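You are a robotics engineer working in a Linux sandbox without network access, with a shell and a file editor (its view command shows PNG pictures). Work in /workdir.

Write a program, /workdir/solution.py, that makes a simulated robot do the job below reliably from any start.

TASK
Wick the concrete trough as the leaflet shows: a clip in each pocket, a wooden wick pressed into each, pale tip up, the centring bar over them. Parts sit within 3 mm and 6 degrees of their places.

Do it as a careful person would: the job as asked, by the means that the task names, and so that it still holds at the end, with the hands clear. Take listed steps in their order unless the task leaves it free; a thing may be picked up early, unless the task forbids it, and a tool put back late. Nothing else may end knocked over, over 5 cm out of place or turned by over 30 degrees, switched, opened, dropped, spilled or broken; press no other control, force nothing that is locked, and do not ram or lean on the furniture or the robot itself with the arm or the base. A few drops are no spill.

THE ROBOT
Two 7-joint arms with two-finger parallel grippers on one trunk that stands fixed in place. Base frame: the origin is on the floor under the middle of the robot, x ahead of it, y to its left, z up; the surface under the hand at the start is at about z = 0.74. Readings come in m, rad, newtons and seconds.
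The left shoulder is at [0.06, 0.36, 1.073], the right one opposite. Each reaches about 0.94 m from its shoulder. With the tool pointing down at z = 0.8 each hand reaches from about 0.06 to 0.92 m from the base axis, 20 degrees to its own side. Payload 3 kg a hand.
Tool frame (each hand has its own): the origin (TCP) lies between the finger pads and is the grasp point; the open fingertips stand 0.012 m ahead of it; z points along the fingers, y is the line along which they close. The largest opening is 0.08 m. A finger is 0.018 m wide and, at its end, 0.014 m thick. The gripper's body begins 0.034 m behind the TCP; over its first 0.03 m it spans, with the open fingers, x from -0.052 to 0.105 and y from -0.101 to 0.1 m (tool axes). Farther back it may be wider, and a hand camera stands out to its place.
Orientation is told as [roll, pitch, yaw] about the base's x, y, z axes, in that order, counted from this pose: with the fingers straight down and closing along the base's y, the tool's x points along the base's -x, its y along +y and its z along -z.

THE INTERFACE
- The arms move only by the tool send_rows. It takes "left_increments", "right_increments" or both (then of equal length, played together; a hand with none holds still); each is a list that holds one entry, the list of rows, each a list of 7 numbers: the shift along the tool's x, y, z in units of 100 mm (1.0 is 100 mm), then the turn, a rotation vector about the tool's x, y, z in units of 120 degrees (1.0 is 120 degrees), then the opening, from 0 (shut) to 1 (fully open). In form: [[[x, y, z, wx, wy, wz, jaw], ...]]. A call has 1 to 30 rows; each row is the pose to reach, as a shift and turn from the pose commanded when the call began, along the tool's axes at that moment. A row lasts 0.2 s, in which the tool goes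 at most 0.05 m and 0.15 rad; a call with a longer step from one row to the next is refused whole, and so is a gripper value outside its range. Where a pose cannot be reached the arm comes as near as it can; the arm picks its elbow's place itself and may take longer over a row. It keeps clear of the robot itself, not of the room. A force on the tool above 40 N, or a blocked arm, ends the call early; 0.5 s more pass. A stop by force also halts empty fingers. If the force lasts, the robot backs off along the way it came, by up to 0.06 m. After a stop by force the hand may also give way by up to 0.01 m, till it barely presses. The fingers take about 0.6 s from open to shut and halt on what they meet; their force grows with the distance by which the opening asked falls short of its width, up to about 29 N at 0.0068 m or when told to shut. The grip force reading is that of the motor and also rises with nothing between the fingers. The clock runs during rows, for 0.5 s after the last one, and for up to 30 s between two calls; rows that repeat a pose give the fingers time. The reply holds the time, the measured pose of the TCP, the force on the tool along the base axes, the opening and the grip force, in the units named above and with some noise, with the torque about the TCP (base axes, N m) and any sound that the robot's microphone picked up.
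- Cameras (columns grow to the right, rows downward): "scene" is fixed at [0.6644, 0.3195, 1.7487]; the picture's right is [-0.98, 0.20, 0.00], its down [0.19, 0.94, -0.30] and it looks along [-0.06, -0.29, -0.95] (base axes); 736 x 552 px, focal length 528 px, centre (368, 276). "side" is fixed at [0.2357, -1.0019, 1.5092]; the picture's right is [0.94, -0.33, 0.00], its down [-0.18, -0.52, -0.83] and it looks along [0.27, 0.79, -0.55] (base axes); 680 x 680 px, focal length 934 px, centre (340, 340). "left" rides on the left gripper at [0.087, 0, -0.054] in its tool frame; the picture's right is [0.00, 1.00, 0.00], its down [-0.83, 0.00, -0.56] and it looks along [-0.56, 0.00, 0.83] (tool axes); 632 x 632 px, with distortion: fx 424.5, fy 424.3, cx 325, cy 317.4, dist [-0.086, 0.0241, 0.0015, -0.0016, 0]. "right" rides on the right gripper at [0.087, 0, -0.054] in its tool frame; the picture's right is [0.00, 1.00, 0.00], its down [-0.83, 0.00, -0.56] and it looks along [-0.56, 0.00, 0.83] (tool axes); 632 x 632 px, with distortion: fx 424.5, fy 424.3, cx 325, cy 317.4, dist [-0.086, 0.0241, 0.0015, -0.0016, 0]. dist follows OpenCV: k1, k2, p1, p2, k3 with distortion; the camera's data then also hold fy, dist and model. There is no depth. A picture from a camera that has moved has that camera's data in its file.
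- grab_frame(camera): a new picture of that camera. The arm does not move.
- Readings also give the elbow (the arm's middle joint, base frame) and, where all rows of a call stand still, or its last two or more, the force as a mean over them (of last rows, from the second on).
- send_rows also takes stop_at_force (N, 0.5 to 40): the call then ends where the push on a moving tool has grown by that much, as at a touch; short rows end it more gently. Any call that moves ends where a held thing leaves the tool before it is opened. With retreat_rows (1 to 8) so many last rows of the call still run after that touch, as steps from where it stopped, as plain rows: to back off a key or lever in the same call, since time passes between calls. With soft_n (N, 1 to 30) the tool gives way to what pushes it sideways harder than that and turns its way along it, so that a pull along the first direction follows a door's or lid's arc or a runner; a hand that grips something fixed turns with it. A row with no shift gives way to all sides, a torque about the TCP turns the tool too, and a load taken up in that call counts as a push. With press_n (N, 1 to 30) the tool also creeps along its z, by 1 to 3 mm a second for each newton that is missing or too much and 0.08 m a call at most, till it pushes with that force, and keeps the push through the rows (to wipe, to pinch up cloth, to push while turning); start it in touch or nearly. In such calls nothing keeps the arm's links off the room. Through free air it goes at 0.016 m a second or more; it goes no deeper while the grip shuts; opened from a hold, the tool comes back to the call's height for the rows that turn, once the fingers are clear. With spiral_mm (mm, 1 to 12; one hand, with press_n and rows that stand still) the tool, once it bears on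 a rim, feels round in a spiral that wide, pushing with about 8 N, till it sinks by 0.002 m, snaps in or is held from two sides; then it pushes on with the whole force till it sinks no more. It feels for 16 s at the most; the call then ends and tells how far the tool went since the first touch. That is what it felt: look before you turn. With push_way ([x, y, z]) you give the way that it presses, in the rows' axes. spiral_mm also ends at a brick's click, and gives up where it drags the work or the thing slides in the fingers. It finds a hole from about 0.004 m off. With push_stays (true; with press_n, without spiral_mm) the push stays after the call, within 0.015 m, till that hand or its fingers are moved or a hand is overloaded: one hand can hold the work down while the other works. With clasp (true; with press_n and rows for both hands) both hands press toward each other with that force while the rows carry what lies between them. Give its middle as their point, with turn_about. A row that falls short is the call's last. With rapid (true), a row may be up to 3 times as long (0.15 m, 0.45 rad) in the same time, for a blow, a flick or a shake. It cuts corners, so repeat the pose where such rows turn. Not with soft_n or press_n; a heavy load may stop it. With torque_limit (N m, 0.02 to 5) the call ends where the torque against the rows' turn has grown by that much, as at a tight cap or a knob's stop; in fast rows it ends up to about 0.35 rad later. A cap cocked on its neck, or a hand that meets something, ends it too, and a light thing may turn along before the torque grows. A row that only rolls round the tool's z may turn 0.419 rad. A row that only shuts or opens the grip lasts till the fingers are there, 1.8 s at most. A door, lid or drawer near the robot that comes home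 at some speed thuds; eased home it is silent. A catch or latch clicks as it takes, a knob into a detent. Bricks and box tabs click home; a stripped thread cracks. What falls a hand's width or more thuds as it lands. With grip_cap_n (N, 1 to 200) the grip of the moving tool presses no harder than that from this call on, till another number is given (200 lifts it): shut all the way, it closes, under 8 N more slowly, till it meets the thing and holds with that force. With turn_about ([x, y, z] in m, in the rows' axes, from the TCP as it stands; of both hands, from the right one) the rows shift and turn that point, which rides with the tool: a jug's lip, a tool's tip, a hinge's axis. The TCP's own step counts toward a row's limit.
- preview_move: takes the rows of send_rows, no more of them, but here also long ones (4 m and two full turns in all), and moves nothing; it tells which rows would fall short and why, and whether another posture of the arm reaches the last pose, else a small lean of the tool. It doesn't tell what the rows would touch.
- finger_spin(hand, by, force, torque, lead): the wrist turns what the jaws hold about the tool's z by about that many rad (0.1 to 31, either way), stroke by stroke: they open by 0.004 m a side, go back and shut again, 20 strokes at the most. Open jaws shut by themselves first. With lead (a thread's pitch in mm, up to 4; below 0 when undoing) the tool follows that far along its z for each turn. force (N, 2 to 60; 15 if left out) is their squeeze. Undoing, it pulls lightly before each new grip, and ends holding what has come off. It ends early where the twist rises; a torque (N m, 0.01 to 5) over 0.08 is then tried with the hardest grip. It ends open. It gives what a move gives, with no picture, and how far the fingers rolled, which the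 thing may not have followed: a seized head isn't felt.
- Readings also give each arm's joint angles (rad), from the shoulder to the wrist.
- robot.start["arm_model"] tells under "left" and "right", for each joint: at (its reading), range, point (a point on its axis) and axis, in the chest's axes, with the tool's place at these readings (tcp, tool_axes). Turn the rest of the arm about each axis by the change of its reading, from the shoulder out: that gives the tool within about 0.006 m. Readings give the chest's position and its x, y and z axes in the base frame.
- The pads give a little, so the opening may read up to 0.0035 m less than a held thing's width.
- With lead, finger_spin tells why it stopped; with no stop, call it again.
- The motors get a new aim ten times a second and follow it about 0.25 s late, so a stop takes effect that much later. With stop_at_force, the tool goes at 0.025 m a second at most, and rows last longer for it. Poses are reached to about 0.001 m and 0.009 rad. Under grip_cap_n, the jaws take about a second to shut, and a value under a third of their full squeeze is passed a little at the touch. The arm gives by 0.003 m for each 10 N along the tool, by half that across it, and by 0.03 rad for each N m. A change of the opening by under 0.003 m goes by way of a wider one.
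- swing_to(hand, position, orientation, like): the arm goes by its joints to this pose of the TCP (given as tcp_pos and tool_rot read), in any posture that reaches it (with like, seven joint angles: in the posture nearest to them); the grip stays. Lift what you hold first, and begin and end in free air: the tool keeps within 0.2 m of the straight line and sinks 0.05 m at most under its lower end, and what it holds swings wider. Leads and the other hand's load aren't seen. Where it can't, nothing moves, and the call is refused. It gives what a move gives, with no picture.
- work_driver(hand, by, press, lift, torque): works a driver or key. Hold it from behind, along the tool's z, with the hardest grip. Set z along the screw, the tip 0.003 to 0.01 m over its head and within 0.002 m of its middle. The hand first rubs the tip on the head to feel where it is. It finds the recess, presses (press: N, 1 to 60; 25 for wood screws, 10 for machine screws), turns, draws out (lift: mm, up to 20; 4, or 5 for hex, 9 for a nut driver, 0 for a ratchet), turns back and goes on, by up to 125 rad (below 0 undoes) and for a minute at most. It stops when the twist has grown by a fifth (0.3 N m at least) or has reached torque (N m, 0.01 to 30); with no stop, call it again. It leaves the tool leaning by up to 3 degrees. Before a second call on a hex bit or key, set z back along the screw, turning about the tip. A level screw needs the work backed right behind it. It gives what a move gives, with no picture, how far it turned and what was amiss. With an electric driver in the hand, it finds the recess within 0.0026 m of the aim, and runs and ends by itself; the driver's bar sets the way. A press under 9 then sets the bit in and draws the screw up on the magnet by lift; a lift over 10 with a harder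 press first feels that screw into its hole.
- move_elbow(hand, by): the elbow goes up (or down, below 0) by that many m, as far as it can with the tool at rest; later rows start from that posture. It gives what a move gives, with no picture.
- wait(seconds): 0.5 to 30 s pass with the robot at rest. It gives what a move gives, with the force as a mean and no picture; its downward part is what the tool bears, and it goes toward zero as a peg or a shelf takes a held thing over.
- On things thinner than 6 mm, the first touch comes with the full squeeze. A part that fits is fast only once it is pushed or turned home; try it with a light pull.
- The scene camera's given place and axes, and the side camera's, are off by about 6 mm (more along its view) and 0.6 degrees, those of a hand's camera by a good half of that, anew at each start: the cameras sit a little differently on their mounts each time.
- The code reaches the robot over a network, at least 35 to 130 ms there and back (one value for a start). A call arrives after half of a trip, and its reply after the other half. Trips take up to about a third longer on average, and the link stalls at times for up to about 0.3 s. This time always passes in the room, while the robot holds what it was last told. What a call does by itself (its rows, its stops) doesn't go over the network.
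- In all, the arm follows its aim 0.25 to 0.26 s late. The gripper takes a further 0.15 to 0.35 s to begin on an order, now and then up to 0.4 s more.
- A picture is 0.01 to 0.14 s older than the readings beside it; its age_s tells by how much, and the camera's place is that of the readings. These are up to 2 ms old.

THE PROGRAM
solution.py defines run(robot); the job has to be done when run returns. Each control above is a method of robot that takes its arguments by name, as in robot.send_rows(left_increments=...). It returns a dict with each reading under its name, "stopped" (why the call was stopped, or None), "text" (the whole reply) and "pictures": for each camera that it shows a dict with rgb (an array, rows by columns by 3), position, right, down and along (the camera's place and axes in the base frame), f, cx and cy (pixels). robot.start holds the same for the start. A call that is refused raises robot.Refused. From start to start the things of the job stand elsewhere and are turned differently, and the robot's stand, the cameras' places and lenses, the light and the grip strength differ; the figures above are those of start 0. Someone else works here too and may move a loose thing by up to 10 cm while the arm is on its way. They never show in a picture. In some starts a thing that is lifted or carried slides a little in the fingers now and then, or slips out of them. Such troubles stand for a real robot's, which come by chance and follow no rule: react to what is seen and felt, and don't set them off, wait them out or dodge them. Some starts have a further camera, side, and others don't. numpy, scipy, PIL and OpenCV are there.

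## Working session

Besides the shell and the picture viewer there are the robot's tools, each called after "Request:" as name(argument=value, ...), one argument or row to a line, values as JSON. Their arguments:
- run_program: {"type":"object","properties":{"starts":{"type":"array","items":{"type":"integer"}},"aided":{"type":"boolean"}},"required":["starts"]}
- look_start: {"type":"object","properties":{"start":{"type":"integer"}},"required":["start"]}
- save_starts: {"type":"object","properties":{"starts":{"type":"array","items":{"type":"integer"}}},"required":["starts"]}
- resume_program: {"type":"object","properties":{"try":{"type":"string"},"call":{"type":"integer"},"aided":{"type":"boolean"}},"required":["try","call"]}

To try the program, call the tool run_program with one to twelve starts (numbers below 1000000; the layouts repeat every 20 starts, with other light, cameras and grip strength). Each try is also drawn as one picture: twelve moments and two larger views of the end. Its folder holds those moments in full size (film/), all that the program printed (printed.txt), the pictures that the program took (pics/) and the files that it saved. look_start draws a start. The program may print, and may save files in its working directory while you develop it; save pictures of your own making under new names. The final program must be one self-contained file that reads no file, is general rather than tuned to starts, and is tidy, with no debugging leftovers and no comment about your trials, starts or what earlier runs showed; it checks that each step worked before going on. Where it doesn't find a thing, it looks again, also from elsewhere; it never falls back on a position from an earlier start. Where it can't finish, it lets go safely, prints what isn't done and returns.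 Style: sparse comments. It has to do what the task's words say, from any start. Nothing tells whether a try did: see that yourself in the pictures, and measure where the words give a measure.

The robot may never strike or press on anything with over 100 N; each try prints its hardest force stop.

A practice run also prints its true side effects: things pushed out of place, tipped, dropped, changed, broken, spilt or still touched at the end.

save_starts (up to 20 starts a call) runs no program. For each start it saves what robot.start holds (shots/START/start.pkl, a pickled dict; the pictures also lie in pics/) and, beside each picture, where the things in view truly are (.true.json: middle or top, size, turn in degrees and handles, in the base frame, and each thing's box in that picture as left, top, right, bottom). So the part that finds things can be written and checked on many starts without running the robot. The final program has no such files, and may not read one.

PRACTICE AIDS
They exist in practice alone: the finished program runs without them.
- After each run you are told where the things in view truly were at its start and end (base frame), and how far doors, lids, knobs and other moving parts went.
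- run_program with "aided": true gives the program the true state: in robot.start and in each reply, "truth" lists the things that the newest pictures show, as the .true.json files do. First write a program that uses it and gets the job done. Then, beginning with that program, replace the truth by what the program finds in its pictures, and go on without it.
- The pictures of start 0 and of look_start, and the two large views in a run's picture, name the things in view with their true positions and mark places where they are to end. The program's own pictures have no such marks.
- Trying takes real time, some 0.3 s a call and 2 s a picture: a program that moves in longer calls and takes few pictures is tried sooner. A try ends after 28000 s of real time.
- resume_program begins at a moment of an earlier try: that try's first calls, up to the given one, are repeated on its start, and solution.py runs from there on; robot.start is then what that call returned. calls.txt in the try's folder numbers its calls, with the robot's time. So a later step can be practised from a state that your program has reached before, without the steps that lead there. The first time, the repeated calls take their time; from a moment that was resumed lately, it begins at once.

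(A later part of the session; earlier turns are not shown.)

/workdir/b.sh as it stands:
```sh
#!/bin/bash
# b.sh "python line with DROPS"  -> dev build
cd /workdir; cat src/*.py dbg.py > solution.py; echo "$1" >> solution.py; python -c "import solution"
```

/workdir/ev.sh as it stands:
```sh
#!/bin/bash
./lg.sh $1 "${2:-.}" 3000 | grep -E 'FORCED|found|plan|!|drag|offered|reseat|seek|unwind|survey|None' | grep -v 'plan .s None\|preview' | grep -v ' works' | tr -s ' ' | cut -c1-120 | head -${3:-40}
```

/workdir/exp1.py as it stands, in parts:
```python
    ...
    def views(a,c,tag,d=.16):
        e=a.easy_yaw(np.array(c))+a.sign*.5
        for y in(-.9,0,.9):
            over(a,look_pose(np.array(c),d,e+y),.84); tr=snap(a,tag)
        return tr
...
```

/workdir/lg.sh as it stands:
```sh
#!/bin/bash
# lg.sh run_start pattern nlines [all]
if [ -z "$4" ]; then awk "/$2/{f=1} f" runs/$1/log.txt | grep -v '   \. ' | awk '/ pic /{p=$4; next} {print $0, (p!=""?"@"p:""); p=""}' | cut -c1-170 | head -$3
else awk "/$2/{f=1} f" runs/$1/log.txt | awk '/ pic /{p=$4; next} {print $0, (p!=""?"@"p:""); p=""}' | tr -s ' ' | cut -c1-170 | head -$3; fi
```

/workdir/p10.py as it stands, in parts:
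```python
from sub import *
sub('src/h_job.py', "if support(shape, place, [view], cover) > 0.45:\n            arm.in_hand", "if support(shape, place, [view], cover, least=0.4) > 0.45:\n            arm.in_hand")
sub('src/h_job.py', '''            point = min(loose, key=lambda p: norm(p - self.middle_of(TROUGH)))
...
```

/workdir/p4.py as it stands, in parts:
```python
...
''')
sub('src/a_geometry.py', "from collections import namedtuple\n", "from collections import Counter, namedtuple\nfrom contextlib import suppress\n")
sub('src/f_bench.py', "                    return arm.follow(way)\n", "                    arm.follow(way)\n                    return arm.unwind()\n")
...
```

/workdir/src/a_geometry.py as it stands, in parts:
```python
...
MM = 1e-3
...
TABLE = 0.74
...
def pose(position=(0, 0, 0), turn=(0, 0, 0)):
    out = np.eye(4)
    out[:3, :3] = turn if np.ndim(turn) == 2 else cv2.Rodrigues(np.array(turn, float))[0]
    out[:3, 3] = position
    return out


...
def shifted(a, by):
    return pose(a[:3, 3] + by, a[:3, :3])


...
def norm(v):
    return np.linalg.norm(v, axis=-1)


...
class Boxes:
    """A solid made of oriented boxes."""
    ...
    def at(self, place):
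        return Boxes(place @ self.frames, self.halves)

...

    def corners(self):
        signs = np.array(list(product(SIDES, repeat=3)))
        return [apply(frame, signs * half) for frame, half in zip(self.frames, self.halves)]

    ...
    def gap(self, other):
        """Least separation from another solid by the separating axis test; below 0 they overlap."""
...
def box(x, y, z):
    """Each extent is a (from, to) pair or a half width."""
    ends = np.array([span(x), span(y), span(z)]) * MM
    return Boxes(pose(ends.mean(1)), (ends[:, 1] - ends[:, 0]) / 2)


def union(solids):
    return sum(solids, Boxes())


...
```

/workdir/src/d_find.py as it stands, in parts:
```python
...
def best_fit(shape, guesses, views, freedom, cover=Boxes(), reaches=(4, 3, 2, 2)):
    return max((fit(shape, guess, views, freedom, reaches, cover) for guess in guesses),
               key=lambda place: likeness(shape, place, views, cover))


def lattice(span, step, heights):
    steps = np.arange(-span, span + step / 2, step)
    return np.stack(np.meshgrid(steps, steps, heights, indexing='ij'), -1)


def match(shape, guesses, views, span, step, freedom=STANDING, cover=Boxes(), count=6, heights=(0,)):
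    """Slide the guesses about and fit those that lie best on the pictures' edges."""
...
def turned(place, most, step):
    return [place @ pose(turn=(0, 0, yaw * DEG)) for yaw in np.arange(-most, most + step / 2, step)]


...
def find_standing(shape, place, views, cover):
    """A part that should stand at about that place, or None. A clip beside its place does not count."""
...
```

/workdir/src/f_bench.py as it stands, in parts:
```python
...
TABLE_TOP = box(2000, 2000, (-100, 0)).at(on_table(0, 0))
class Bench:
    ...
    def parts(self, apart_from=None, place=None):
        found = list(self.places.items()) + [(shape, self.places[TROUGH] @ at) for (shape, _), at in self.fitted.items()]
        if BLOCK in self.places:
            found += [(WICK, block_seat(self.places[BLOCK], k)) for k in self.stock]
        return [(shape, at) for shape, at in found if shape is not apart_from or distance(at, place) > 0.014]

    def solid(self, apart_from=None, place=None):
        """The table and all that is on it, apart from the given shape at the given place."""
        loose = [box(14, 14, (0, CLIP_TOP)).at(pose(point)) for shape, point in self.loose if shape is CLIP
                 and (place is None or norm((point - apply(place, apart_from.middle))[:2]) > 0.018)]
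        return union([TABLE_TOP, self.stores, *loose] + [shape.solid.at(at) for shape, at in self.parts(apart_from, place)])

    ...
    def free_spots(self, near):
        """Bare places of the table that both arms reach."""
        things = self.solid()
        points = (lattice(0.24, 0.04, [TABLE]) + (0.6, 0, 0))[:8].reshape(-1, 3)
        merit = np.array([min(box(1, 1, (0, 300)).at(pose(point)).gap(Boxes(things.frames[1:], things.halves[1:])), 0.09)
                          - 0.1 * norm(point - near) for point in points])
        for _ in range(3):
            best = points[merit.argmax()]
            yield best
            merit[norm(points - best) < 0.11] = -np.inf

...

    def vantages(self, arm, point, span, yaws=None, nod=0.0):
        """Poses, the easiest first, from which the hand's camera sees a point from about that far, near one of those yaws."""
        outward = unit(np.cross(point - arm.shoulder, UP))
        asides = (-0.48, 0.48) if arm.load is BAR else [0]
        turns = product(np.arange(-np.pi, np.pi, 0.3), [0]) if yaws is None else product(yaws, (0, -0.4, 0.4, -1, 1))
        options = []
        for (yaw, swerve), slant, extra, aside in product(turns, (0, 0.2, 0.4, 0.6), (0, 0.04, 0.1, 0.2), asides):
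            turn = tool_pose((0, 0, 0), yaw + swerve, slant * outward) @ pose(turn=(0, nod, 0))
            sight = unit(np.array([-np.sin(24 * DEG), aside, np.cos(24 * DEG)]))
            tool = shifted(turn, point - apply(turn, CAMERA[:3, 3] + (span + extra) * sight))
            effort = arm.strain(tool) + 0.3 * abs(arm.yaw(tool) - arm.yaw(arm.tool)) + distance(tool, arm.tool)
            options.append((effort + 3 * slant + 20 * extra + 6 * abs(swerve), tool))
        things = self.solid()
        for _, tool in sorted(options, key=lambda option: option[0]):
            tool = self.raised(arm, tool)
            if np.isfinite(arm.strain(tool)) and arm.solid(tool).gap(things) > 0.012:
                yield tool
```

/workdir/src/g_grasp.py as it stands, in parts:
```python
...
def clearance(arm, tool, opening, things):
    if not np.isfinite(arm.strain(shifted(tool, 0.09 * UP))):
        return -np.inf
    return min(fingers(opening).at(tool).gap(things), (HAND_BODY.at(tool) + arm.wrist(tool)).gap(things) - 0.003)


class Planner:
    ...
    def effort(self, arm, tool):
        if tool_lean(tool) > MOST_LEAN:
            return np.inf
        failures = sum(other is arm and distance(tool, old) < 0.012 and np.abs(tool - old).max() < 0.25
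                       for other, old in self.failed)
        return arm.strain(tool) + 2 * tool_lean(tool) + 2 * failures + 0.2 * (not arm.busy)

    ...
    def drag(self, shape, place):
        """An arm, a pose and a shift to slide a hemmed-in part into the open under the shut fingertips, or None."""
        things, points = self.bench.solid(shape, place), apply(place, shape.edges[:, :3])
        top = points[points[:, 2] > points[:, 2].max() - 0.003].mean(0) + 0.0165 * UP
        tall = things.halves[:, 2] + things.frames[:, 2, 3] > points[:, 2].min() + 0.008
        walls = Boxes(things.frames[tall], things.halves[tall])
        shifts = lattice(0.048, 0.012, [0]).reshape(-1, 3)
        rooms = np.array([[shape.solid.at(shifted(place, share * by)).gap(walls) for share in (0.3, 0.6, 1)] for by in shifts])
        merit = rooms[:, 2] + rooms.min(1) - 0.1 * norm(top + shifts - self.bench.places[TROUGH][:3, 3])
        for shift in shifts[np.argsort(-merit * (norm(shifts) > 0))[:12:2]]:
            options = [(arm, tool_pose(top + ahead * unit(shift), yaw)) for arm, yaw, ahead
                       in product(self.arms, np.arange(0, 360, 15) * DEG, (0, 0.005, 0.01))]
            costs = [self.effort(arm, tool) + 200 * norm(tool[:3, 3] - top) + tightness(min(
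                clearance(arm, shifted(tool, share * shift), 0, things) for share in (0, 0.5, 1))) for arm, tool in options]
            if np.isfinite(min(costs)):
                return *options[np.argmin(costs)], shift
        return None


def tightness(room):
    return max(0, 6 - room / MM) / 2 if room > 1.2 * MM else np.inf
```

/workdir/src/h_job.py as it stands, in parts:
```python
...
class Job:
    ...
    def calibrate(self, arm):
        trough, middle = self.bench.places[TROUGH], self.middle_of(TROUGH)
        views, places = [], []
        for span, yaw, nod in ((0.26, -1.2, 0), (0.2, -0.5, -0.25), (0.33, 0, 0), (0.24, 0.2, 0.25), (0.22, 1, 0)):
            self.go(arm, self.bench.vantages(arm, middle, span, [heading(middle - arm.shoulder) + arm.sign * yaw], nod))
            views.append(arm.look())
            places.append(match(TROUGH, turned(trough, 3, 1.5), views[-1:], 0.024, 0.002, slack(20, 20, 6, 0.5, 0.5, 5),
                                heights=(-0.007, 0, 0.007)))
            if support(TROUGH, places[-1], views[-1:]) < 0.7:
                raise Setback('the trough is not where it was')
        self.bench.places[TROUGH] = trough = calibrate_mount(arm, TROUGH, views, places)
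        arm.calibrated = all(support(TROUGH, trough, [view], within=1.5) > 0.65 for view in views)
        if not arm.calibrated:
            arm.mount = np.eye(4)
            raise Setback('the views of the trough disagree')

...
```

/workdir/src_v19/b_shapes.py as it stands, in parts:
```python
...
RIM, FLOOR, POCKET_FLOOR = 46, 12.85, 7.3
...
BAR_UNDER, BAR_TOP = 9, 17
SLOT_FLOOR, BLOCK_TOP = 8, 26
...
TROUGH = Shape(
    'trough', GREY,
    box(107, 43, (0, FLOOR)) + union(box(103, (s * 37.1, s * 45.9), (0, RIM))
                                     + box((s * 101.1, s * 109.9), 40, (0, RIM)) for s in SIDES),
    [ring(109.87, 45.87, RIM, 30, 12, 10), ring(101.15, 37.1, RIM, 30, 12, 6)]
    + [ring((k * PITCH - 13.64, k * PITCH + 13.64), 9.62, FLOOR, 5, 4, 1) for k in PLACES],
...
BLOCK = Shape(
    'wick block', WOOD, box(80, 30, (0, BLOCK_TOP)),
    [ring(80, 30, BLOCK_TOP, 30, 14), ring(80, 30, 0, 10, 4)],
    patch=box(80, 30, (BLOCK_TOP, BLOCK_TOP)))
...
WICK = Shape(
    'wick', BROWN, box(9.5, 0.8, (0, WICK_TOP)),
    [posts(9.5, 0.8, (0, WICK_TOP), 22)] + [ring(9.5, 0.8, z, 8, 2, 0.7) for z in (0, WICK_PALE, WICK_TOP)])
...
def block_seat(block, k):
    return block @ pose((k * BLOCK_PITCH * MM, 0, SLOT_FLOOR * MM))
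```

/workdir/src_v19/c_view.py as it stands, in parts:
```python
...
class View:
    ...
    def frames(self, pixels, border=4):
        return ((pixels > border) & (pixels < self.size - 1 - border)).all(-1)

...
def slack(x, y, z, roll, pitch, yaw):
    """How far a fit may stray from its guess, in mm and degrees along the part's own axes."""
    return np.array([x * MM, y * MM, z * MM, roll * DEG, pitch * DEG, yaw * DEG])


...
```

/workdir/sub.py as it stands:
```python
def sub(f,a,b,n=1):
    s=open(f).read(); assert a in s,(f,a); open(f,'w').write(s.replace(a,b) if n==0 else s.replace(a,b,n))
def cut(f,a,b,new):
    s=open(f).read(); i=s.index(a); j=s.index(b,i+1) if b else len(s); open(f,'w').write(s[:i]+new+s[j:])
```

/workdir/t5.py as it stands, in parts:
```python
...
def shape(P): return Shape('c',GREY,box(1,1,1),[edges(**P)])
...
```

```bash
cd /workdir && cat > p11.py <<'EOF'
from sub import *
sub('src/h_job.py', '''            places.append(match(TROUGH, turned(trough, 3, 1.5), views[-1:], 0.024, 0.002, slack(20, 20, 6, 0.5, 0.5, 5),
                                heights=(-0.007, 0, 0.007)))
''', '''            place = match(TROUGH, turned(trough, 3, 1.5), views[-1:], 0.024, 0.002, freedom, heights=(-0.007, 0, 0.007))
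            slid = [place @ pose((x * MM, 0, 0)) for x in range(-9, 10, 3)]
            places.append(best_fit(TROUGH, slid, views[-1:], freedom))
''')
sub('src/h_job.py', '''        views, places = [], []
        for span, yaw''', '''        views, places, freedom = [], [], slack(20, 20, 6, 0.5, 0.5, 5)
        for span, yaw''')
EOF
python p11.py; grep -c 'pres=' runs/025_start*/log.txt; for s in 100 102; do grep -B12 -A7 'pres=' runs/025_start$s/log.txt | tr -s ' ' | cut -c1-150; echo; done
```

```text
runs/025_start100/log.txt:2
runs/025_start101/log.txt:1
runs/025_start102/log.txt:1
runs/025_start103/log.txt:1
runs/025_start104/log.txt:1
runs/025_start105/log.txt:2
runs/025_start106/log.txt:3
runs/025_start107/log.txt:1
runs/025_start108/log.txt:2
runs/025_start109/log.txt:3
 180.9 plan 0s left w6/19 [ 0.85 0. 20.88] lean 0>0 tilt 0 [645.25 -16.83 747.3 ] works
 180.9 > insert left 
 184.9 #152 . l 16 [643.8 -16.8 827. ] w6.2 e-0.2,0.6,1.7 q0.5 
 184.9 #153 pic 43 left
 184.9 meas trough [ 0.07 -0.11 -0.29 -0.01 -0.04 -0.04] sup 0.99
 184.9 load clip change [-0.29 0.4 -0.17 1. 0.58 -0.22] sup 0.81 
 188.1 #154 . l 10 [643.4 -18.2 782. ] w6.2 e-0.7,-0.7,0.6 q0.4 stop=5 
 188.1 #155 pic 44 left
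 188.1 meas trough [ 0.12 0.22 -0.3 0.01 -0. -0.03] sup 0.70
 188.1 load clip change [-0.07 0.04 0.04 0.14 0.12 0. ] sup 0.81 
 189.7 #156 . l 2 [643.5 -18.1 782.2] w6.2 e-0.7,-0.3,0.8 q0.4 stop=5 
 192.3 #157 . l 16 [643.6 -18.3 772. ] w6.2 e-0.6,-0.5,8.2 q0.4 stop=3 STOP the force on the tool ch 
 206.5 #158 . l 2 [638.9 -17.8 767.1] w6.4 e-4.7,0.5,-4.9 q0.4 pres=5 STOP it sank and bears again, 
 208.1 #159 . l 3 [639. -17.8 767.1] w14.1 e0.1,0.0,0.0 q0.4 grip=200 
 210.0 #160 . l 7 [639.3 -17.6 790.9] w14.1 e0.4,0.2,-1.2 q0.4 stop=10 
 210.0 > inspect
 211.4 #161 . l 4 [638.1 -16.4 844.4] w14.1 e-0.9,1.4,0.4 q0.5 
 214.6 #163 . l 9 [654.4 39.6 910.2] w80.0 e0.0,-0.3,1.6 q0.4 
 214.6 #164 pic 45 left
 217.5 #166 . l 10 [657.3 43.8 908.8] w80.0 e0.2,-0.0,-0.2 q0.2 
--
 308.5 plan 0s left w6/19 [ 0.71 0. 20.38] lean 1>0 tilt 0 [657.74 106.03 746.68] works
 308.5 > insert left 
 312.2 #233 . l 15 [658.3 107.1 826. ] w6.3 e1.3,1.6,1.4 q0.4 
 312.2 #234 pic 63 left
 312.2 meas trough [-0.18 0.19 0.29 0. -0. -0.03] sup 0.99
 312.2 load clip change [ 0.02 0.46 -0.17 1.26 -0.1 -0.25] sup 0.81 
 315.3 #235 . l 10 [657.8 106.1 780.7] w6.3 e1.2,0.4,-0.2 q0.4 stop=5 
 315.3 #236 pic 64 left
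 315.3 meas trough [-0.26 0.03 0.02 -0.01 0.04 0.04] sup 0.68
 315.3 load clip change [ 0.44 -0. -0.73 0.02 0.78 -0.07] sup 0.78 
 316.9 #237 . l 2 [657.5 107.1 782.2] w6.3 e0.4,0.4,0.4 q0.4 stop=5 
 319.5 #238 . l 16 [657.4 106. 772.6] w6.3 e0.3,-0.7,8.4 q0.4 stop=3 STOP the force on the tool ch 
 326.4 #239 . l 2 [654.8 106.7 767.6] w6.2 e-2.6,0.7,-5.0 q0.4 pres=5 STOP it sank and bears again, 
 328.0 #240 . l 3 [654.7 106.5 767.6] w14.2 e-0.1,-0.2,0.0 q0.4 grip=200 
 329.9 #241 . l 7 [653.9 106.2 792.3] w14.2 e-0.9,-0.5,-0.3 q0.4 stop=10 
 329.9 > inspect
 331.3 #242 . l 4 [654.4 106.5 844. ] w14.2 e-0.2,-0.1,0.0 q0.5 
 334.4 #244 . l 9 [651. 40.2 909.1] w79.5 e0.4,-0.2,0.3 q0.4 
 334.4 #245 pic 65 left
 337.3 #247 . l 10 [654.3 44.3 908. ] w79.5 e0.6,-0.4,-1.0 q0.2 

 236.8 > insert left 
 241.1 #176 . l 17 [493.9 273.5 825.3] w6.0 e-0.6,0.2,-0.2 q0.4 
 245.1 #177 . l 16 [529.6 1.3 826.7] w6.0 e1.3,-1.2,1.2 q0.4 
 245.1 #178 pic 45 left
 245.1 meas trough [0.17 0.33 0.12 0.04 0.04 0.02] sup 0.96
 245.1 load clip change [ 0.56 -0.08 -0.87 0.17 0.57 0.34] sup 0.69 
 248.3 #179 . l 10 [527.1 2.9 782.8] w6.0 e-0.6,0.0,0.4 q0.3 stop=5 
 248.3 #180 pic 46 left
 248.3 meas trough [ 0.4 -0.2 0.09 -0.01 -0.04 -0.08] sup 0.82
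 248.3 load clip change [-0.12 0.05 -0.02 0.09 0.25 0.1 ] sup 0.75 
 249.9 #181 . l 2 [528.1 3. 782.5] w6.0 e0.3,0.3,-0.2 q0.3 stop=5 
 252.5 #182 . l 16 [528. 3. 773.6] w6.0 e0.2,0.3,8.4 q0.3 stop=3 STOP the force on the tool ch 
 268.0 #183 . l 2 [527.9 5. 767.9] w6.0 e-0.1,2.0,-5.7 q0.3 pres=5 STOP it sank and bears again, 
 269.4 #184 . l 3 [527.8 4.9 768. ] w14.1 e-0.1,-0.1,0.1 q0.3 grip=200 
 271.4 #185 . l 7 [527. 4.2 792.8] w14.1 e-0.9,-0.8,-0.1 q0.3 stop=10 
 271.4 > inspect
 272.8 #186 . l 4 [527.4 5.8 843.1] w14.1 e-0.3,1.0,-0.6 q0.4 
 276.6 #188 . l 12 [558.5 -0.2 876.9] w79.9 e0.5,-0.5,-1.1 q0.6 
 279.3 #189 . l 11 [586.1 -3.9 907.7] w79.9 e0.7,-0.1,-0.9 q0.8 
 279.3 #190 pic 47 left
```

```bash
cd /workdir && awk '$1>185 && $1<212' runs/025_start108/log.txt | tr -s ' ' | cut -c1-210; ./ev.sh 025_start103 . 30; awk '$1>653' runs/025_start105/log.txt | grep -E 'found|!' | tr -s ' '; grep -E 'found|!' runs/025_start106/log.txt| tr -s ' '
```

```text
 185.6 #141 . l 9 [736.4 377.5 857.9] w79.8 e0.7,-0.1,-2.2 q-0.4 
 185.6 #142 pic 40 left
 185.6 found clip [727.65 371.35 751.02] tilt 2 like 0.64 sup 0.67 1s 
 185.6 plan 0s left w6/19 [ 0. 0. 21.5] lean 26>25 tilt 0 [651.79 153.61 746.4 ] works
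 185.6 > take clip 
 189.9 #145 . l 8 [728.4 370.2 845. ] w19.1 e0.8,0.2,-0.8 q-0.5 
 189.9 #146 pic 41 left
 193.4 #147 . l 14 [730.2 369.1 782.6] w19.1 e2.1,-0.7,-0.9 q-0.4 stop=5 
 194.4 #148 . l 2 [727.7 369.8 782.7] w19.1 e-0.4,-0.0,-0.8 q-0.4 stop=5 
 194.4 #149 pic 42 left
 197.0 #150 . l 9 [726.1 369.8 760.9] w19.1 e-1.3,0.4,-1.0 q-0.4 stop=5 
 198.7 #151 . l 3 [726.1 369.8 761.1] w6.2 e-1.0,0.3,-0.5 q-0.4 grip=200 
 199.9 #152 . l 3 [726.1 369.8 761.1] w6.2 e-1.0,0.3,-0.5 q-0.4 grip=200 
 201.8 #153 . l 7 [725.4 369.8 785.5] w6.2 e-1.7,0.3,-1.1 q-0.5 stop=10 
 201.8 > deliver left
 201.8 plan 0s None
 201.8 ! Cramp('the left arm did not get there')
 206.9 #155 . l 20 [ 727.9 371.5 1099.1] w6.2 e1.3,1.9,-0.8 q-0.7 
 211.4 #156 . l 20 [ 401.9 619.2 1099.6] w6.2 e1.5,0.5,-0.3 q-0.8 
 0.0 > survey 
 94.9 found clip [691.9 199.85 751.96] tilt 3 like 0.64 sup 0.53 1s @22
 155.3 found clip [686.74 90.5 750.67] tilt 1 like 0.66 sup 0.64 2s @32
 155.3 plan 3s left w1/28 [-0.02 -0.02 21.11] lean 0>0 tilt 1 [439.94 159.9 742.84] 
 186.8 plan 0s left w1/28 [-0.24 -0.23 21.11] lean 0>0 tilt 0 [439.94 159.94 742.81] 
 224.4 found clip [440.37 159.81 752.25] tilt 5 like 0.65 sup 0.69 7s @38
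 257.4 ! Slip('the clip slipped out of the fingers') 
 273.9 found clip [405.3 154.77 747.55] tilt 109 like 0.51 sup 0.62 7s @43
 288.4 plan 2s left w25/38 [0. 8.76 1.63] lean 2>2 tilt 109 [389.83 242.28 753.77] 
 306.8 plan 0s left w25/38 [ 0. -9.91 1.66] lean 1>1 tilt 109 [488.78 245.62 753.46] 
 332.9 found clip [571.58 129.31 750.88] tilt 3 like 0.62 sup 0.80 7s @49
 350.8 found clip [571.93 131.13 752.7 ] tilt 2 like 0.69 sup 0.74 7s @52
 432.2 found clip [480.56 239.57 746.97] tilt 109 like 0.56 sup 0.69 1s @62
 432.2 plan 1s left w25/38 [ 0. 11.93 7. ] lean 49>30 tilt 30 [483.89 163.89 747.14] 
 454.2 plan 0s left w25/38 [ 0. -11.55 7.2 ] lean 49>30 tilt 30 [403.89 163.89 747.14] 
 487.5 found clip [405.96 165.99 752.15] tilt 3 like 0.70 sup 0.66 7s @68
 708.0 found clip [505.4 -28.78 751. ] tilt 1 like 0.68 sup 0.74 2s 
 762.9 found clip [456.95 123.43 752.28] tilt 1 like 0.70 sup 0.76 1s 
 771.9 ! Setback('the clip is not where it was')
 783.5 found clip [418. 196.3 751.42] tilt 2 like 0.65 sup 0.66 7s 
 801.5 found clip [418.33 196.45 751.63] tilt 3 like 0.69 sup 0.64 8s 
 96.5 found clip [636.3 220.63 751.98] tilt 1 like 0.71 sup 0.70 1s 
 161.3 found clip [594.95 316.94 751.32] tilt 2 like 0.74 sup 0.75 2s 
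 168.7 ! Setback('the clip is not where it was')
 181.5 found clip [667.32 302.09 751.71] tilt 2 like 0.71 sup 0.78 8s 
 201.6 found clip [667.41 301.77 751.27] tilt 0 like 0.68 sup 0.71 8s 
 283.8 found clip [424.49 350.94 752.44] tilt 2 like 0.76 sup 0.72 1s 
```

```bash
cd /workdir && awk 'length>120 {print FILENAME":"FNR": "length": "$0}' src/*.py; cat src/*.py > /tmp/final.py; python - <<'EOF'
import ast,collections,re
s=open('/tmp/final.py').read(); t=ast.parse(s)
names=collections.Counter(re.findall(r'[A-Za-z_][A-Za-z_0-9]*',s))
defs=[]
for n in ast.walk(t):
    if isinstance(n,(ast.FunctionDef,ast.ClassDef)): defs.append(n.name)
    if isinstance(n,ast.Name) and isinstance(n.ctx,ast.Store): defs.append(n.id)
    if isinstance(n,ast.Attribute) and isinstance(n.ctx,ast.Store): defs.append(n.attr)
    if isinstance(n,ast.alias): defs.append((n.asname or n.name))
print('once:',[d for d in set(defs) if names[d]<2])
top={n.name for n in t.body if isinstance(n,(ast.FunctionDef,ast.ClassDef))}
for f in ast.walk(t):
    if isinstance(f,ast.FunctionDef):
        st={n.id for n in ast.walk(f) if isinstance(n,ast.Name) and isinstance(n.ctx,ast.Store)}|{a.arg for a in f.args.args}
        ld={n.id for n in ast.walk(f) if isinstance(n,ast.Name) and isinstance(n.ctx,ast.Load)}
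        if st-ld-{'_','self'}: print('unused',f.name,st-ld-{'_','self'})
        if st&top: print('shadow',f.name,st&top)
EOF
```

```text
src/d_find.py:213: 121:     """Small things with edges and with mat around them, each as its likely shape and the point of the table under it."""
src/f_bench.py:19: 121:         found = list(self.places.items()) + [(shape, self.places[TROUGH] @ at) for (shape, _), at in self.fitted.items()]
src/f_bench.py:28: 124:         return union([TABLE_TOP, self.stores, *loose] + [shape.solid.at(at) for shape, at in self.parts(apart_from, place)])
src/f_bench.py:89: 129:         ground = (lattice(span, 0.004, np.array([0, FLOOR, BAR_TOP, BLOCK_TOP, RIM]) * MM) + (*centre[:2], TABLE)).reshape(-1, 3)
src/f_bench.py:98: 121:         merit = np.array([min(box(1, 1, (0, 300)).at(pose(point)).gap(Boxes(things.frames[1:], things.halves[1:])), 0.09)
src/f_bench.py:143: 126:         """Poses, the easiest first, from which the hand's camera sees a point from about that far, near one of those yaws."""
src/g_grasp.py:235: 127:         rooms = np.array([[shape.solid.at(shifted(place, share * by)).gap(walls) for share in (0.3, 0.6, 1)] for by in shifts])
src/g_grasp.py:241: 124:                 clearance(arm, shifted(tool, share * shift), 0, things) for share in (0, 0.5, 1))) for arm, tool in options]
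src/h_job.py:208: 133:         bench.stock = {k for k in bench.stock if find_standing(WICK, block_seat(block, k), views, BLOCK.solid.at(block)) is not None}
once: ['run', '__add__']
shadow lattice {'span'}
shadow match {'span'}
shadow carve {'span'}
shadow find_fallen {'span'}
shadow find {'span'}
shadow vantages {'span'}
shadow look_at {'span'}
shadow look_around {'span'}
shadow calibrate {'span'}
shadow seek {'span'}
```

```bash
cd /workdir && ls -d runs/*_start* | wc -l; for k in clip wick bar; do echo $k $(grep -l "$k slipped" runs/*/printed.txt | wc -l); done; grep -l "wick slipped\|bar slipped" runs/*/printed.txt; ./ev.sh 023_start38 FORCED 3; for s in 25 29 31 34 36 37 38 39; do echo $s $(tail -2 runs/023_start$s/printed.txt | head -1); done
```

```text
85
clip 15
wick 3
bar 3
runs/010_start6/printed.txt
runs/014_start9/printed.txt
runs/018_start0/printed.txt
runs/020_start5/printed.txt
runs/023_start36/printed.txt
runs/023_start38/printed.txt
 234.2 FORCED DROP clip 0.84 
 235.7 ! Slip('dropped for a test') 
 245.3 found clip [729.99 162.99 762.37] tilt 2 like 0.60 sup 0.79 6s [-0.99 0.01 1.63 0. ] @47
25 The trough is wicked.
29 The trough is wicked.
31 The trough is wicked.
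34 Not done: 1 x clip not in place, 3 x wick not in place, 1 x centring bar not in place.
36 The trough is wicked.
37 The trough is wicked.
38 The trough is wicked.
39 Not done: 1 x wick not in place, 1 x centring bar not in place.
```

```bash
cd /workdir && cp -r src src_v25 && cat > p12.py <<'EOF'
from sub import *
import re
A,D,F,G,H=['src/'+n+'.py' for n in ('a_geometry','d_find','f_bench','g_grasp','h_job')]
s=open(A).read(); s=re.sub(r'\bspan\(', 'limits(', s); open(A,'w').write(s)
sub(D,'"""Small things with edges and with mat around them, each as its likely shape and the point of the table under it."""','"""Small things with mat all around them, each as its likely shape and the point of the table under it."""')
sub(F,'''        found = list(self.places.items()) + [(shape, self.places[TROUGH] @ at) for (shape, _), at in self.fitted.items()]
''','''        found = list(self.places.items())
        found += [(shape, self.places[TROUGH] @ at) for (shape, _), at in self.fitted.items()]
''')
sub(F,'''        return union([TABLE_TOP, self.stores, *loose] + [shape.solid.at(at) for shape, at in self.parts(apart_from, place)])
''','''        parts = [shape.solid.at(at) for shape, at in self.parts(apart_from, place)]
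        return union([TABLE_TOP, self.stores, *loose, *parts])
''')
sub(F,'''        ground = (lattice(span, 0.004, np.array([0, FLOOR, BAR_TOP, BLOCK_TOP, RIM]) * MM) + (*centre[:2], TABLE)).reshape(-1, 3)
''','''        levels = np.array([0, FLOOR, BAR_TOP, BLOCK_TOP, RIM]) * MM
        ground = (lattice(span, 0.004, levels) + (*centre[:2], TABLE)).reshape(-1, 3)
''')
sub(F,'''        things = self.solid()
        points = (lattice(0.24, 0.04, [TABLE]) + (0.6, 0, 0))[:8].reshape(-1, 3)
        merit = np.array([min(box(1, 1, (0, 300)).at(pose(point)).gap(Boxes(things.frames[1:], things.halves[1:])), 0.09)
                          - 0.1 * norm(point - near) for point in points])
''','''        things, column = self.solid().taller_than(TABLE + MM), box(1, 1, (0, 300))
        points = (lattice(0.24, 0.04, [TABLE]) + (0.6, 0, 0))[:8].reshape(-1, 3)
        merit = np.array([min(column.at(pose(point)).gap(things), 0.09) for point in points])
        merit -= 0.1 * norm(points - near)
''')
sub(A,'''    def corners(self):
''','''    def taller_than(self, z):
        tall = self.frames[:, 2, 3] + self.halves[:, 2] > z
        return Boxes(self.frames[tall], self.halves[tall])

    def corners(self):
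''')
sub(G,'''        tall = things.halves[:, 2] + things.frames[:, 2, 3] > points[:, 2].min() + 0.008
        walls = Boxes(things.frames[tall], things.halves[tall])
''','''        walls = things.taller_than(points[:, 2].min() + 0.008)
''')
sub(G,'''        rooms = np.array([[shape.solid.at(shifted(place, share * by)).gap(walls) for share in (0.3, 0.6, 1)] for by in shifts])
''','''        rooms = np.array([[shape.solid.at(shifted(place, share * shift)).gap(walls) for share in (0.3, 0.6, 1)]
                          for shift in shifts])
''')
sub(G,'''            costs = [self.effort(arm, tool) + 200 * norm(tool[:3, 3] - top) + tightness(min(
                clearance(arm, shifted(tool, share * shift), 0, things) for share in (0, 0.5, 1))) for arm, tool in options]
''','''            costs = [self.effort(arm, tool) + 200 * norm(tool[:3, 3] - top)
                     + tightness(min(clearance(arm, shifted(tool, share * shift), 0, things) for share in (0, 0.5, 1)))
                     for arm, tool in options]
''')
sub(F,'''    def vantages(self, arm, point, span, yaws=None, nod=0.0):
        """Poses, the easiest first, from which the hand's camera sees a point from about that far, near one of those yaws."""
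''','''    def vantages(self, arm, point, away, yaws=None, nod=0.0):
        """Poses near one of those yaws, the easiest first, that show a point from about that far away."""
''')
sub(F,'(span + extra) * sight','(away + extra) * sight')
s=open(H).read(); s=re.sub(r'\bspan\b','away',s); open(H,'w').write(s)
sub(H,'''        bench.stock = {k for k in bench.stock if find_standing(WICK, block_seat(block, k), views, BLOCK.solid.at(block)) is not None}
''','''        bench.stock = {k for k in bench.stock
                       if find_standing(WICK, block_seat(block, k), views, BLOCK.solid.at(block)) is not None}
''')
EOF
python p12.py; awk 'length>120 {print FILENAME":"FNR": "length": "$0}' src/*.py; grep -n 'away' src/h_job.py; ./b.sh ""
```

```text
49:    def look_at(self, arm, point, away, yaws=None):
50:        self.go(arm, self.bench.vantages(arm, point, away, yaws))
53:    def look_around(self, point, away, again=False):
61:        return [self.look_at(arm, point, away, choice) for choice in yaws]
145:        for away, yaw, nod in ((0.26, -1.2, 0), (0.2, -0.5, -0.25), (0.33, 0, 0), (0.24, 0.2, 0.25), (0.22, 1, 0)):
146:            self.go(arm, self.bench.vantages(arm, middle, away, [heading(middle - arm.shoulder) + arm.sign * yaw], nod))
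163:        for away in (0.32, 0.45):
164:            self.go(arm, bench.vantages(arm, point, away))
```

Request:
run_program(
  starts=[110,111,112,113,114,115,116,117,118,119,125,131],
)

```text
start 110: the program ran to its end; ended at 595 s after 380 calls; force stops 0; side effects: none; picture: runs/026_start110/film.png
truly, at the start (base frame, m): concrete trough middle [0.518, 0.286, 0.763], turned -94.0 degrees; wick clip middle [0.676, 0.107, 0.751], turned 37.0 degrees; wick clip middle [0.621, 0.195, 0.751], turned -89.0 degrees; wick clip middle [0.682, 0.236, 0.751], turned -128.0 degrees; centring bar middle [0.506, 0.024, 0.748], turned 177.0 degrees; wooden wick middle [0.617, -0.201, 0.781], turned -87.0 degrees; wooden wick middle [0.619, -0.251, 0.781], turned -87.0 degrees; wooden wick middle [0.622, -0.301, 0.781], turned -87.0 degrees; wick block middle [0.621, -0.251, 0.753], turned -87.0 degrees
truly, at the end (base frame, m): concrete trough middle [0.518, 0.286, 0.763], turned -94.0 degrees; wick clip middle [0.517, 0.286, 0.758], turned 86.0 degrees; wick clip middle [0.521, 0.349, 0.758], turned -94.0 degrees; wick clip middle [0.513, 0.225, 0.758], turned -94.0 degrees; centring bar middle [0.517, 0.286, 0.785], turned 87.0 degrees; wooden wick middle [0.513, 0.225, 0.786], turned -94.0 degrees; wooden wick middle [0.517, 0.286, 0.786], turned -93.0 degrees; wooden wick middle [0.521, 0.349, 0.786], turned -93.0 degrees
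Setback: the clip is not where it was.
The trough is wicked.
cpu 82 s, robot 595 s, 91 pictures

start 111: the program did not end by itself; ended at 74 s after 69 calls; force stops 0; side effects: none; picture: runs/026_start111/film.png
truly, at the start (base frame, m): concrete trough middle [0.487, 0.211, 0.763], turned 10.0 degrees; wick clip middle [0.772, 0.185, 0.751], turned -86.0 degrees; wick clip middle [0.653, 0.074, 0.751], turned 10.0 degrees; wick clip middle [0.684, 0.39, 0.751], turned 49.0 degrees; centring bar middle [0.404, -0.139, 0.748], turned -40.0 degrees; wooden wick middle [0.671, -0.096, 0.781], turned -89.0 degrees; wooden wick middle [0.672, -0.146, 0.781], turned -89.0 degrees; wooden wick middle [0.674, -0.196, 0.781], turned -89.0 degrees; leaflet middle [0.822, -0.064, 0.873], turned -90.0 degrees; wick block middle [0.673, -0.146, 0.753], turned -89.0 degrees; wooden lid middle [0.888, 0.47, 0.819], turned -96.0 degrees
truly, at the end (base frame, m): concrete trough middle [0.487, 0.211, 0.763], turned 10.0 degrees; wick clip middle [0.772, 0.185, 0.751], turned -86.0 degrees; wick clip middle [0.653, 0.074, 0.751], turned 10.0 degrees; wick clip middle [0.684, 0.39, 0.751], turned 49.0 degrees; centring bar middle [0.404, -0.139, 0.748], turned -40.0 degrees; wooden wick middle [0.671, -0.096, 0.781], turned -89.0 degrees; wooden wick middle [0.672, -0.146, 0.781], turned -89.0 degrees; wooden wick middle [0.674, -0.196, 0.781], turned -89.0 degrees; wick block middle [0.673, -0.146, 0.753], turned -89.0 degrees; leaflet middle [0.822, -0.064, 0.873], turned -90.0 degrees

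start 112: the program ran to its end; ended at 622 s after 336 calls; force stops 0; side effects: none; picture: runs/026_start112/film.png
truly, at the start (base frame, m): concrete trough middle [0.45, 0.04, 0.763], turned -104.0 degrees; wick clip middle [0.423, 0.243, 0.751], turned -60.0 degrees; wick clip middle [0.665, 0.2, 0.751], turned 34.0 degrees; wick clip middle [0.577, 0.102, 0.751], turned -17.0 degrees; centring bar middle [0.467, -0.236, 0.748], turned 82.0 degrees; wooden wick middle [0.606, -0.175, 0.781], turned -93.0 degrees; wooden wick middle [0.603, -0.225, 0.781], turned -93.0 degrees; wooden wick middle [0.601, -0.275, 0.781], turned -93.0 degrees; wick block middle [0.604, -0.225, 0.753], turned -93.0 degrees; leaflet middle [0.843, 0.08, 0.873], turned -100.0 degrees
truly, at the end (base frame, m): concrete trough middle [0.45, 0.04, 0.763], turned -104.0 degrees; wick clip middle [0.465, 0.1, 0.758], turned -104.0 degrees; wick clip middle [0.434, -0.02, 0.758], turned 76.0 degrees; wick clip middle [0.45, 0.041, 0.758], turned -104.0 degrees; centring bar middle [0.45, 0.039, 0.785], turned 76.0 degrees; wooden wick middle [0.434, -0.02, 0.786], turned -104.0 degrees; wooden wick middle [0.45, 0.041, 0.786], turned -104.0 degrees; wooden wick middle [0.465, 0.1, 0.786], turned -104.0 degrees
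The trough is wicked.
cpu 66 s, robot 622 s, 83 pictures

start 113: the program ran to its end; ended at 688 s after 459 calls; force stops 0; side effects: none; picture: runs/026_start113/film.png
truly, at the start (base frame, m): concrete trough middle [0.644, 0.063, 0.763], turned 159.0 degrees; wick clip middle [0.513, 0.324, 0.751], turned 79.0 degrees; wick clip middle [0.697, 0.273, 0.751], turned 137.0 degrees; wick clip middle [0.904, 0.215, 0.751], turned 142.0 degrees; centring bar middle [0.59, -0.235, 0.748], turned 86.0 degrees; wooden wick middle [0.71, -0.081, 0.781], turned -76.0 degrees; wooden wick middle [0.722, -0.13, 0.781], turned -76.0 degrees; wooden wick middle [0.734, -0.179, 0.781], turned -76.0 degrees; wick block middle [0.723, -0.13, 0.753], turned -76.0 degrees
truly, at the end (base frame, m): concrete trough middle [0.644, 0.063, 0.763], turned 159.0 degrees; wick clip middle [0.587, 0.086, 0.758], turned 159.0 degrees; wick clip middle [0.644, 0.064, 0.758], turned 158.0 degrees; wick clip middle [0.702, 0.041, 0.758], turned 159.0 degrees; centring bar middle [0.643, 0.063, 0.785], turned 159.0 degrees; wooden wick middle [0.586, 0.086, 0.786], turned -21.0 degrees; wooden wick middle [0.644, 0.064, 0.786], turned -21.0 degrees; wooden wick middle [0.702, 0.041, 0.786], turned -21.0 degrees
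Setback: the clip was not gripped.
Setback: the clip was not gripped.
Setback: the clip was not gripped.
Setback: the clip is not where it was.
The trough is wicked.
cpu 119 s, robot 688 s, 112 pictures

start 114: the program ran to its end; ended at 726 s after 381 calls; force stops 0; side effects: none; picture: runs/026_start114/film.png
truly, at the start (base frame, m): concrete trough middle [0.527, 0.124, 0.763], turned 8.0 degrees; wick clip middle [0.616, -0.009, 0.751], turned 17.0 degrees; wick clip middle [0.576, 0.31, 0.751], turned -53.0 degrees; wick clip middle [0.431, 0.408, 0.751], turned -94.0 degrees; centring bar middle [0.394, -0.163, 0.748], turned 95.0 degrees; wooden wick middle [0.57, -0.225, 0.781], turned -57.0 degrees; wooden wick middle [0.597, -0.267, 0.781], turned -57.0 degrees; wooden wick middle [0.624, -0.309, 0.781], turned -57.0 degrees; wick block middle [0.598, -0.267, 0.753], turned -57.0 degrees
truly, at the end (base frame, m): concrete trough middle [0.527, 0.124, 0.763], turned 8.0 degrees; wick clip middle [0.588, 0.133, 0.758], turned 8.0 degrees; wick clip middle [0.528, 0.125, 0.758], turned 8.0 degrees; wick clip middle [0.466, 0.117, 0.758], turned 8.0 degrees; centring bar middle [0.528, 0.125, 0.785], turned 8.0 degrees; wooden wick middle [0.588, 0.133, 0.786], turned -172.0 degrees; wooden wick middle [0.528, 0.125, 0.786], turned -172.0 degrees; wooden wick middle [0.466, 0.117, 0.786], turned -172.0 degrees
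Setback: the clip slipped out of the fingers.
Setback: the right arm was stopped.
Setback: the centring bar is not where it was.
The trough is wicked.
cpu 80 s, robot 726 s, 90 pictures

start 115: the program ran to its end; ended at 764 s after 483 calls; force stops 0; side effects: none; picture: runs/026_start115/film.png
truly, at the start (base frame, m): concrete trough middle [0.544, 0.079, 0.763], turned -151.0 degrees; wick clip middle [0.561, -0.111, 0.751], turned 79.0 degrees; wick clip middle [0.667, 0.221, 0.751], turned -122.0 degrees; wick clip middle [0.699, 0.159, 0.751], turned -11.0 degrees; centring bar middle [0.419, -0.187, 0.748], turned -172.0 degrees; wooden wick middle [0.683, -0.176, 0.781], turned -70.0 degrees; wooden wick middle [0.7, -0.223, 0.781], turned -70.0 degrees; wooden wick middle [0.717, -0.27, 0.781], turned -70.0 degrees; wick block middle [0.701, -0.222, 0.753], turned -70.0 degrees
truly, at the end (base frame, m): concrete trough middle [0.544, 0.076, 0.763], turned -152.0 degrees; wick clip middle [0.598, 0.106, 0.758], turned 28.0 degrees; wick clip middle [0.488, 0.047, 0.758], turned -152.0 degrees; wick clip middle [0.544, 0.076, 0.758], turned -152.0 degrees; centring bar middle [0.543, 0.076, 0.785], turned -152.0 degrees; wooden wick middle [0.598, 0.106, 0.786], turned -152.0 degrees; wooden wick middle [0.544, 0.076, 0.786], turned -152.0 degrees; wooden wick middle [0.488, 0.047, 0.786], turned -152.0 degrees
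Setback: the clip slipped out of the fingers.
Setback: the left arm was stopped.
Setback: the clip is not where it was.
Setback: the clip is not where it was.
The trough is wicked.
cpu 147 s, robot 764 s, 112 pictures

start 116: the program ran to its end; ended at 545 s after 353 calls; force stops 0; side effects: none; picture: runs/026_start116/film.png
truly, at the start (base frame, m): concrete trough middle [0.494, 0.131, 0.763], turned -11.0 degrees; wick clip middle [0.608, -0.067, 0.751], turned 112.0 degrees; wick clip middle [0.706, 0.056, 0.751], turned 150.0 degrees; wick clip middle [0.583, 0.244, 0.751], turned 6.0 degrees; centring bar middle [0.493, -0.186, 0.748], turned 116.0 degrees; wooden wick middle [0.709, -0.133, 0.781], turned -71.0 degrees; wooden wick middle [0.725, -0.18, 0.781], turned -71.0 degrees; wooden wick middle [0.741, -0.227, 0.781], turned -71.0 degrees; wick block middle [0.726, -0.18, 0.753], turned -71.0 degrees; leaflet middle [0.849, 0.208, 0.873], turned -88.0 degrees; sealed wax carton middle [0.888, -0.4, 0.81], turned -96.0 degrees
truly, at the end (base frame, m): concrete trough middle [0.494, 0.131, 0.763], turned -11.0 degrees; wick clip middle [0.493, 0.131, 0.758], turned 169.0 degrees; wick clip middle [0.555, 0.12, 0.758], turned 170.0 degrees; wick clip middle [0.432, 0.142, 0.758], turned -11.0 degrees; centring bar middle [0.494, 0.131, 0.785], turned 169.0 degrees; wooden wick middle [0.432, 0.142, 0.786], turned -11.0 degrees; wooden wick middle [0.493, 0.131, 0.786], turned -11.0 degrees; wooden wick middle [0.555, 0.12, 0.786], turned -10.0 degrees
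The trough is wicked.
cpu 68 s, robot 545 s, 86 pictures

start 117: the program ran to its end; ended at 600 s after 345 calls; force stops 0; side effects: none; picture: runs/026_start117/film.png
truly, at the start (base frame, m): concrete trough middle [0.567, 0.185, 0.763], turned 69.0 degrees; wick clip middle [0.558, 0.034, 0.751], turned 128.0 degrees; wick clip middle [0.751, 0.294, 0.751], turned 164.0 degrees; wick clip middle [0.434, 0.396, 0.751], turned -79.0 degrees; centring bar middle [0.619, -0.315, 0.748], turned -178.0 degrees; wooden wick middle [0.667, 0.016, 0.781], turned -98.0 degrees; wooden wick middle [0.66, -0.034, 0.781], turned -98.0 degrees; wooden wick middle [0.653, -0.083, 0.781], turned -98.0 degrees; wick block middle [0.661, -0.034, 0.753], turned -98.0 degrees; leaflet middle [0.859, 0.035, 0.873], turned -87.0 degrees; sealed wax carton middle [0.888, -0.4, 0.81], turned -96.0 degrees
truly, at the end (base frame, m): concrete trough middle [0.567, 0.185, 0.763], turned 69.0 degrees; wick clip middle [0.567, 0.185, 0.758], turned 69.0 degrees; wick clip middle [0.546, 0.127, 0.758], turned 69.0 degrees; wick clip middle [0.59, 0.243, 0.758], turned -111.0 degrees; centring bar middle [0.567, 0.185, 0.785], turned -111.0 degrees; wooden wick middle [0.59, 0.243, 0.786], turned -111.0 degrees; wooden wick middle [0.567, 0.185, 0.786], turned -111.0 degrees; wooden wick middle [0.546, 0.127, 0.786], turned -111.0 degrees
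The trough is wicked.
cpu 64 s, robot 600 s, 83 pictures

start 118: the program ran to its end; ended at 695 s after 330 calls; force stops 0; side effects: ww wick2 is still touched; picture: runs/026_start118/film.png
truly, at the start (base frame, m): concrete trough middle [0.726, 0.08, 0.763], turned 71.0 degrees; wick clip middle [0.725, 0.282, 0.751], turned 3.0 degrees; wick clip middle [0.651, 0.278, 0.751], turned 161.0 degrees; wick clip middle [0.597, 0.148, 0.751], turned 178.0 degrees; centring bar middle [0.48, 0.032, 0.748], turned 90.0 degrees; wooden wick middle [0.658, -0.201, 0.781], turned -81.0 degrees; wooden wick middle [0.666, -0.251, 0.781], turned -81.0 degrees; wooden wick middle [0.674, -0.3, 0.781], turned -81.0 degrees; wick block middle [0.667, -0.251, 0.753], turned -81.0 degrees
truly, at the end (base frame, m): concrete trough middle [0.724, 0.08, 0.763], turned 71.0 degrees; wick clip middle [0.705, 0.021, 0.758], turned -109.0 degrees; wick clip middle [0.725, 0.08, 0.758], turned 72.0 degrees; wick clip middle [0.745, 0.138, 0.758], turned 71.0 degrees; centring bar middle [0.48, 0.032, 0.748], turned 90.0 degrees; wooden wick middle [0.705, 0.021, 0.786], turned -109.0 degrees; wooden wick middle [0.725, 0.08, 0.786], turned -109.0 degrees; wooden wick middle [0.421, 0.606, 1.099], turned 9.0 degrees
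Setback: the clip is not where it was.
Setback: the left arm did not get there.
Setback: there is no place for the wick.
Setback: there is no place for the wick.
Setback: there is no place for the wick.
Setback: there is no place for the wick.
Setback: there is no place for the wick.
Setback: there is no place for the wick.
Setback: there is no place for the wick.
Setback: there is no place for the wick.
Setback: there is no place for the wick.
Setback: there is no place for the wick.
Setback: there is no place for the wick.
Setback: there is no place for the wick.
Setback: there is no place for the wick.
Setback: there is no place for the wick.
Setback: there is no place for the wick.
Setback: there is no place for the wick.
Setback: there is no place for the wick.
Setback: there is no place for the wick.
Setback: there is no place for the wick.
Setback: there is no place for the wick.
Setback: there is no place for the wick.
Setback: there is no place for the wick.
Setback: there is no place for the wick.
Not done: 1 x wick not in place, 1 x centring bar not in place.
cpu 129 s, robot 695 s, 80 pictures

start 119: the program ran to its end; ended at 532 s after 355 calls; force stops 0; side effects: none; picture: runs/026_start119/film.png
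truly, at the start (base frame, m): concrete trough middle [0.609, 0.072, 0.763], turned 152.0 degrees; wick clip middle [0.779, 0.061, 0.751], turned 21.0 degrees; wick clip middle [0.71, 0.261, 0.751], turned 47.0 degrees; wick clip middle [0.587, 0.272, 0.751], turned -155.0 degrees; centring bar middle [0.431, -0.22, 0.748], turned -44.0 degrees; wooden wick middle [0.665, -0.215, 0.781], turned -101.0 degrees; wooden wick middle [0.655, -0.264, 0.781], turned -101.0 degrees; wooden wick middle [0.646, -0.313, 0.781], turned -101.0 degrees; wick block middle [0.656, -0.264, 0.753], turned -101.0 degrees; sealed wax carton middle [0.938, -0.5, 0.81], turned -96.0 degrees
truly, at the end (base frame, m): concrete trough middle [0.607, 0.074, 0.763], turned 153.0 degrees; wick clip middle [0.663, 0.046, 0.758], turned -28.0 degrees; wick clip middle [0.552, 0.102, 0.758], turned 153.0 degrees; wick clip middle [0.607, 0.074, 0.758], turned 153.0 degrees; centring bar middle [0.606, 0.074, 0.785], turned -27.0 degrees; wooden wick middle [0.552, 0.102, 0.786], turned -27.0 degrees; wooden wick middle [0.607, 0.074, 0.786], turned -27.0 degrees; wooden wick middle [0.663, 0.046, 0.786], turned -28.0 degrees
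Setback: the centring bar is not where it was.
The trough is wicked.
cpu 66 s, robot 532 s, 87 pictures

start 125: the program ran to its end; ended at 627 s after 338 calls; force stops 0; side effects: none; picture: runs/026_start125/film.png
truly, at the start (base frame, m): concrete trough middle [0.662, 0.182, 0.763], turned -107.0 degrees; wick clip middle [0.505, -0.028, 0.751], turned 92.0 degrees; wick clip middle [0.456, 0.124, 0.751], turned -36.0 degrees; wick clip middle [0.549, 0.046, 0.751], turned -123.0 degrees; centring bar middle [0.347, -0.073, 0.748], turned 149.0 degrees; wooden wick middle [0.668, -0.076, 0.781], turned -102.0 degrees; wooden wick middle [0.658, -0.125, 0.781], turned -102.0 degrees; wooden wick middle [0.647, -0.174, 0.781], turned -102.0 degrees; wick block middle [0.659, -0.125, 0.753], turned -102.0 degrees
truly, at the end (base frame, m): concrete trough middle [0.662, 0.182, 0.763], turned -107.0 degrees; wick clip middle [0.662, 0.182, 0.758], turned 72.0 degrees; wick clip middle [0.681, 0.241, 0.758], turned -107.0 degrees; wick clip middle [0.643, 0.123, 0.758], turned -107.0 degrees; centring bar middle [0.661, 0.183, 0.785], turned 73.0 degrees; wooden wick middle [0.643, 0.123, 0.786], turned -107.0 degrees; wooden wick middle [0.662, 0.182, 0.786], turned -107.0 degrees; wooden wick middle [0.68, 0.241, 0.786], turned -107.0 degrees
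The trough is wicked.
cpu 67 s, robot 627 s, 83 pictures

start 131: the program ran to its end; ended at 1001 s after 602 calls; force stops 0; side effects: none; picture: runs/026_start131/film.png
truly, at the start (base frame, m): concrete trough middle [0.487, 0.211, 0.763], turned 10.0 degrees; wick clip middle [0.772, 0.185, 0.751], turned -86.0 degrees; wick clip middle [0.653, 0.074, 0.751], turned 10.0 degrees; wick clip middle [0.684, 0.39, 0.751], turned 49.0 degrees; centring bar middle [0.404, -0.139, 0.748], turned -40.0 degrees; wooden wick middle [0.671, -0.096, 0.781], turned -89.0 degrees; wooden wick middle [0.672, -0.146, 0.781], turned -89.0 degrees; wooden wick middle [0.674, -0.196, 0.781], turned -89.0 degrees; leaflet middle [0.822, -0.064, 0.873], turned -90.0 degrees; wick block middle [0.673, -0.146, 0.753], turned -89.0 degrees; wooden lid middle [0.888, 0.47, 0.819], turned -96.0 degrees
truly, at the end (base frame, m): concrete trough middle [0.485, 0.21, 0.763], turned 10.0 degrees; wick clip middle [0.424, 0.199, 0.758], turned 10.0 degrees; wick clip middle [0.486, 0.21, 0.758], turned 10.0 degrees; wick clip middle [0.547, 0.22, 0.758], turned 10.0 degrees; centring bar middle [0.486, 0.209, 0.785], turned 10.0 degrees; wooden wick middle [0.486, 0.21, 0.786], turned 9.0 degrees; wooden wick middle [0.424, 0.199, 0.786], turned 10.0 degrees; wooden wick middle [0.547, 0.22, 0.786], turned -171.0 degrees
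Setback: the left arm did not get there.
Setback: the clip is not where it was.
Setback: the wick slipped out of the fingers.
The trough is wicked.
cpu 128 s, robot 1001 s, 120 pictures
```

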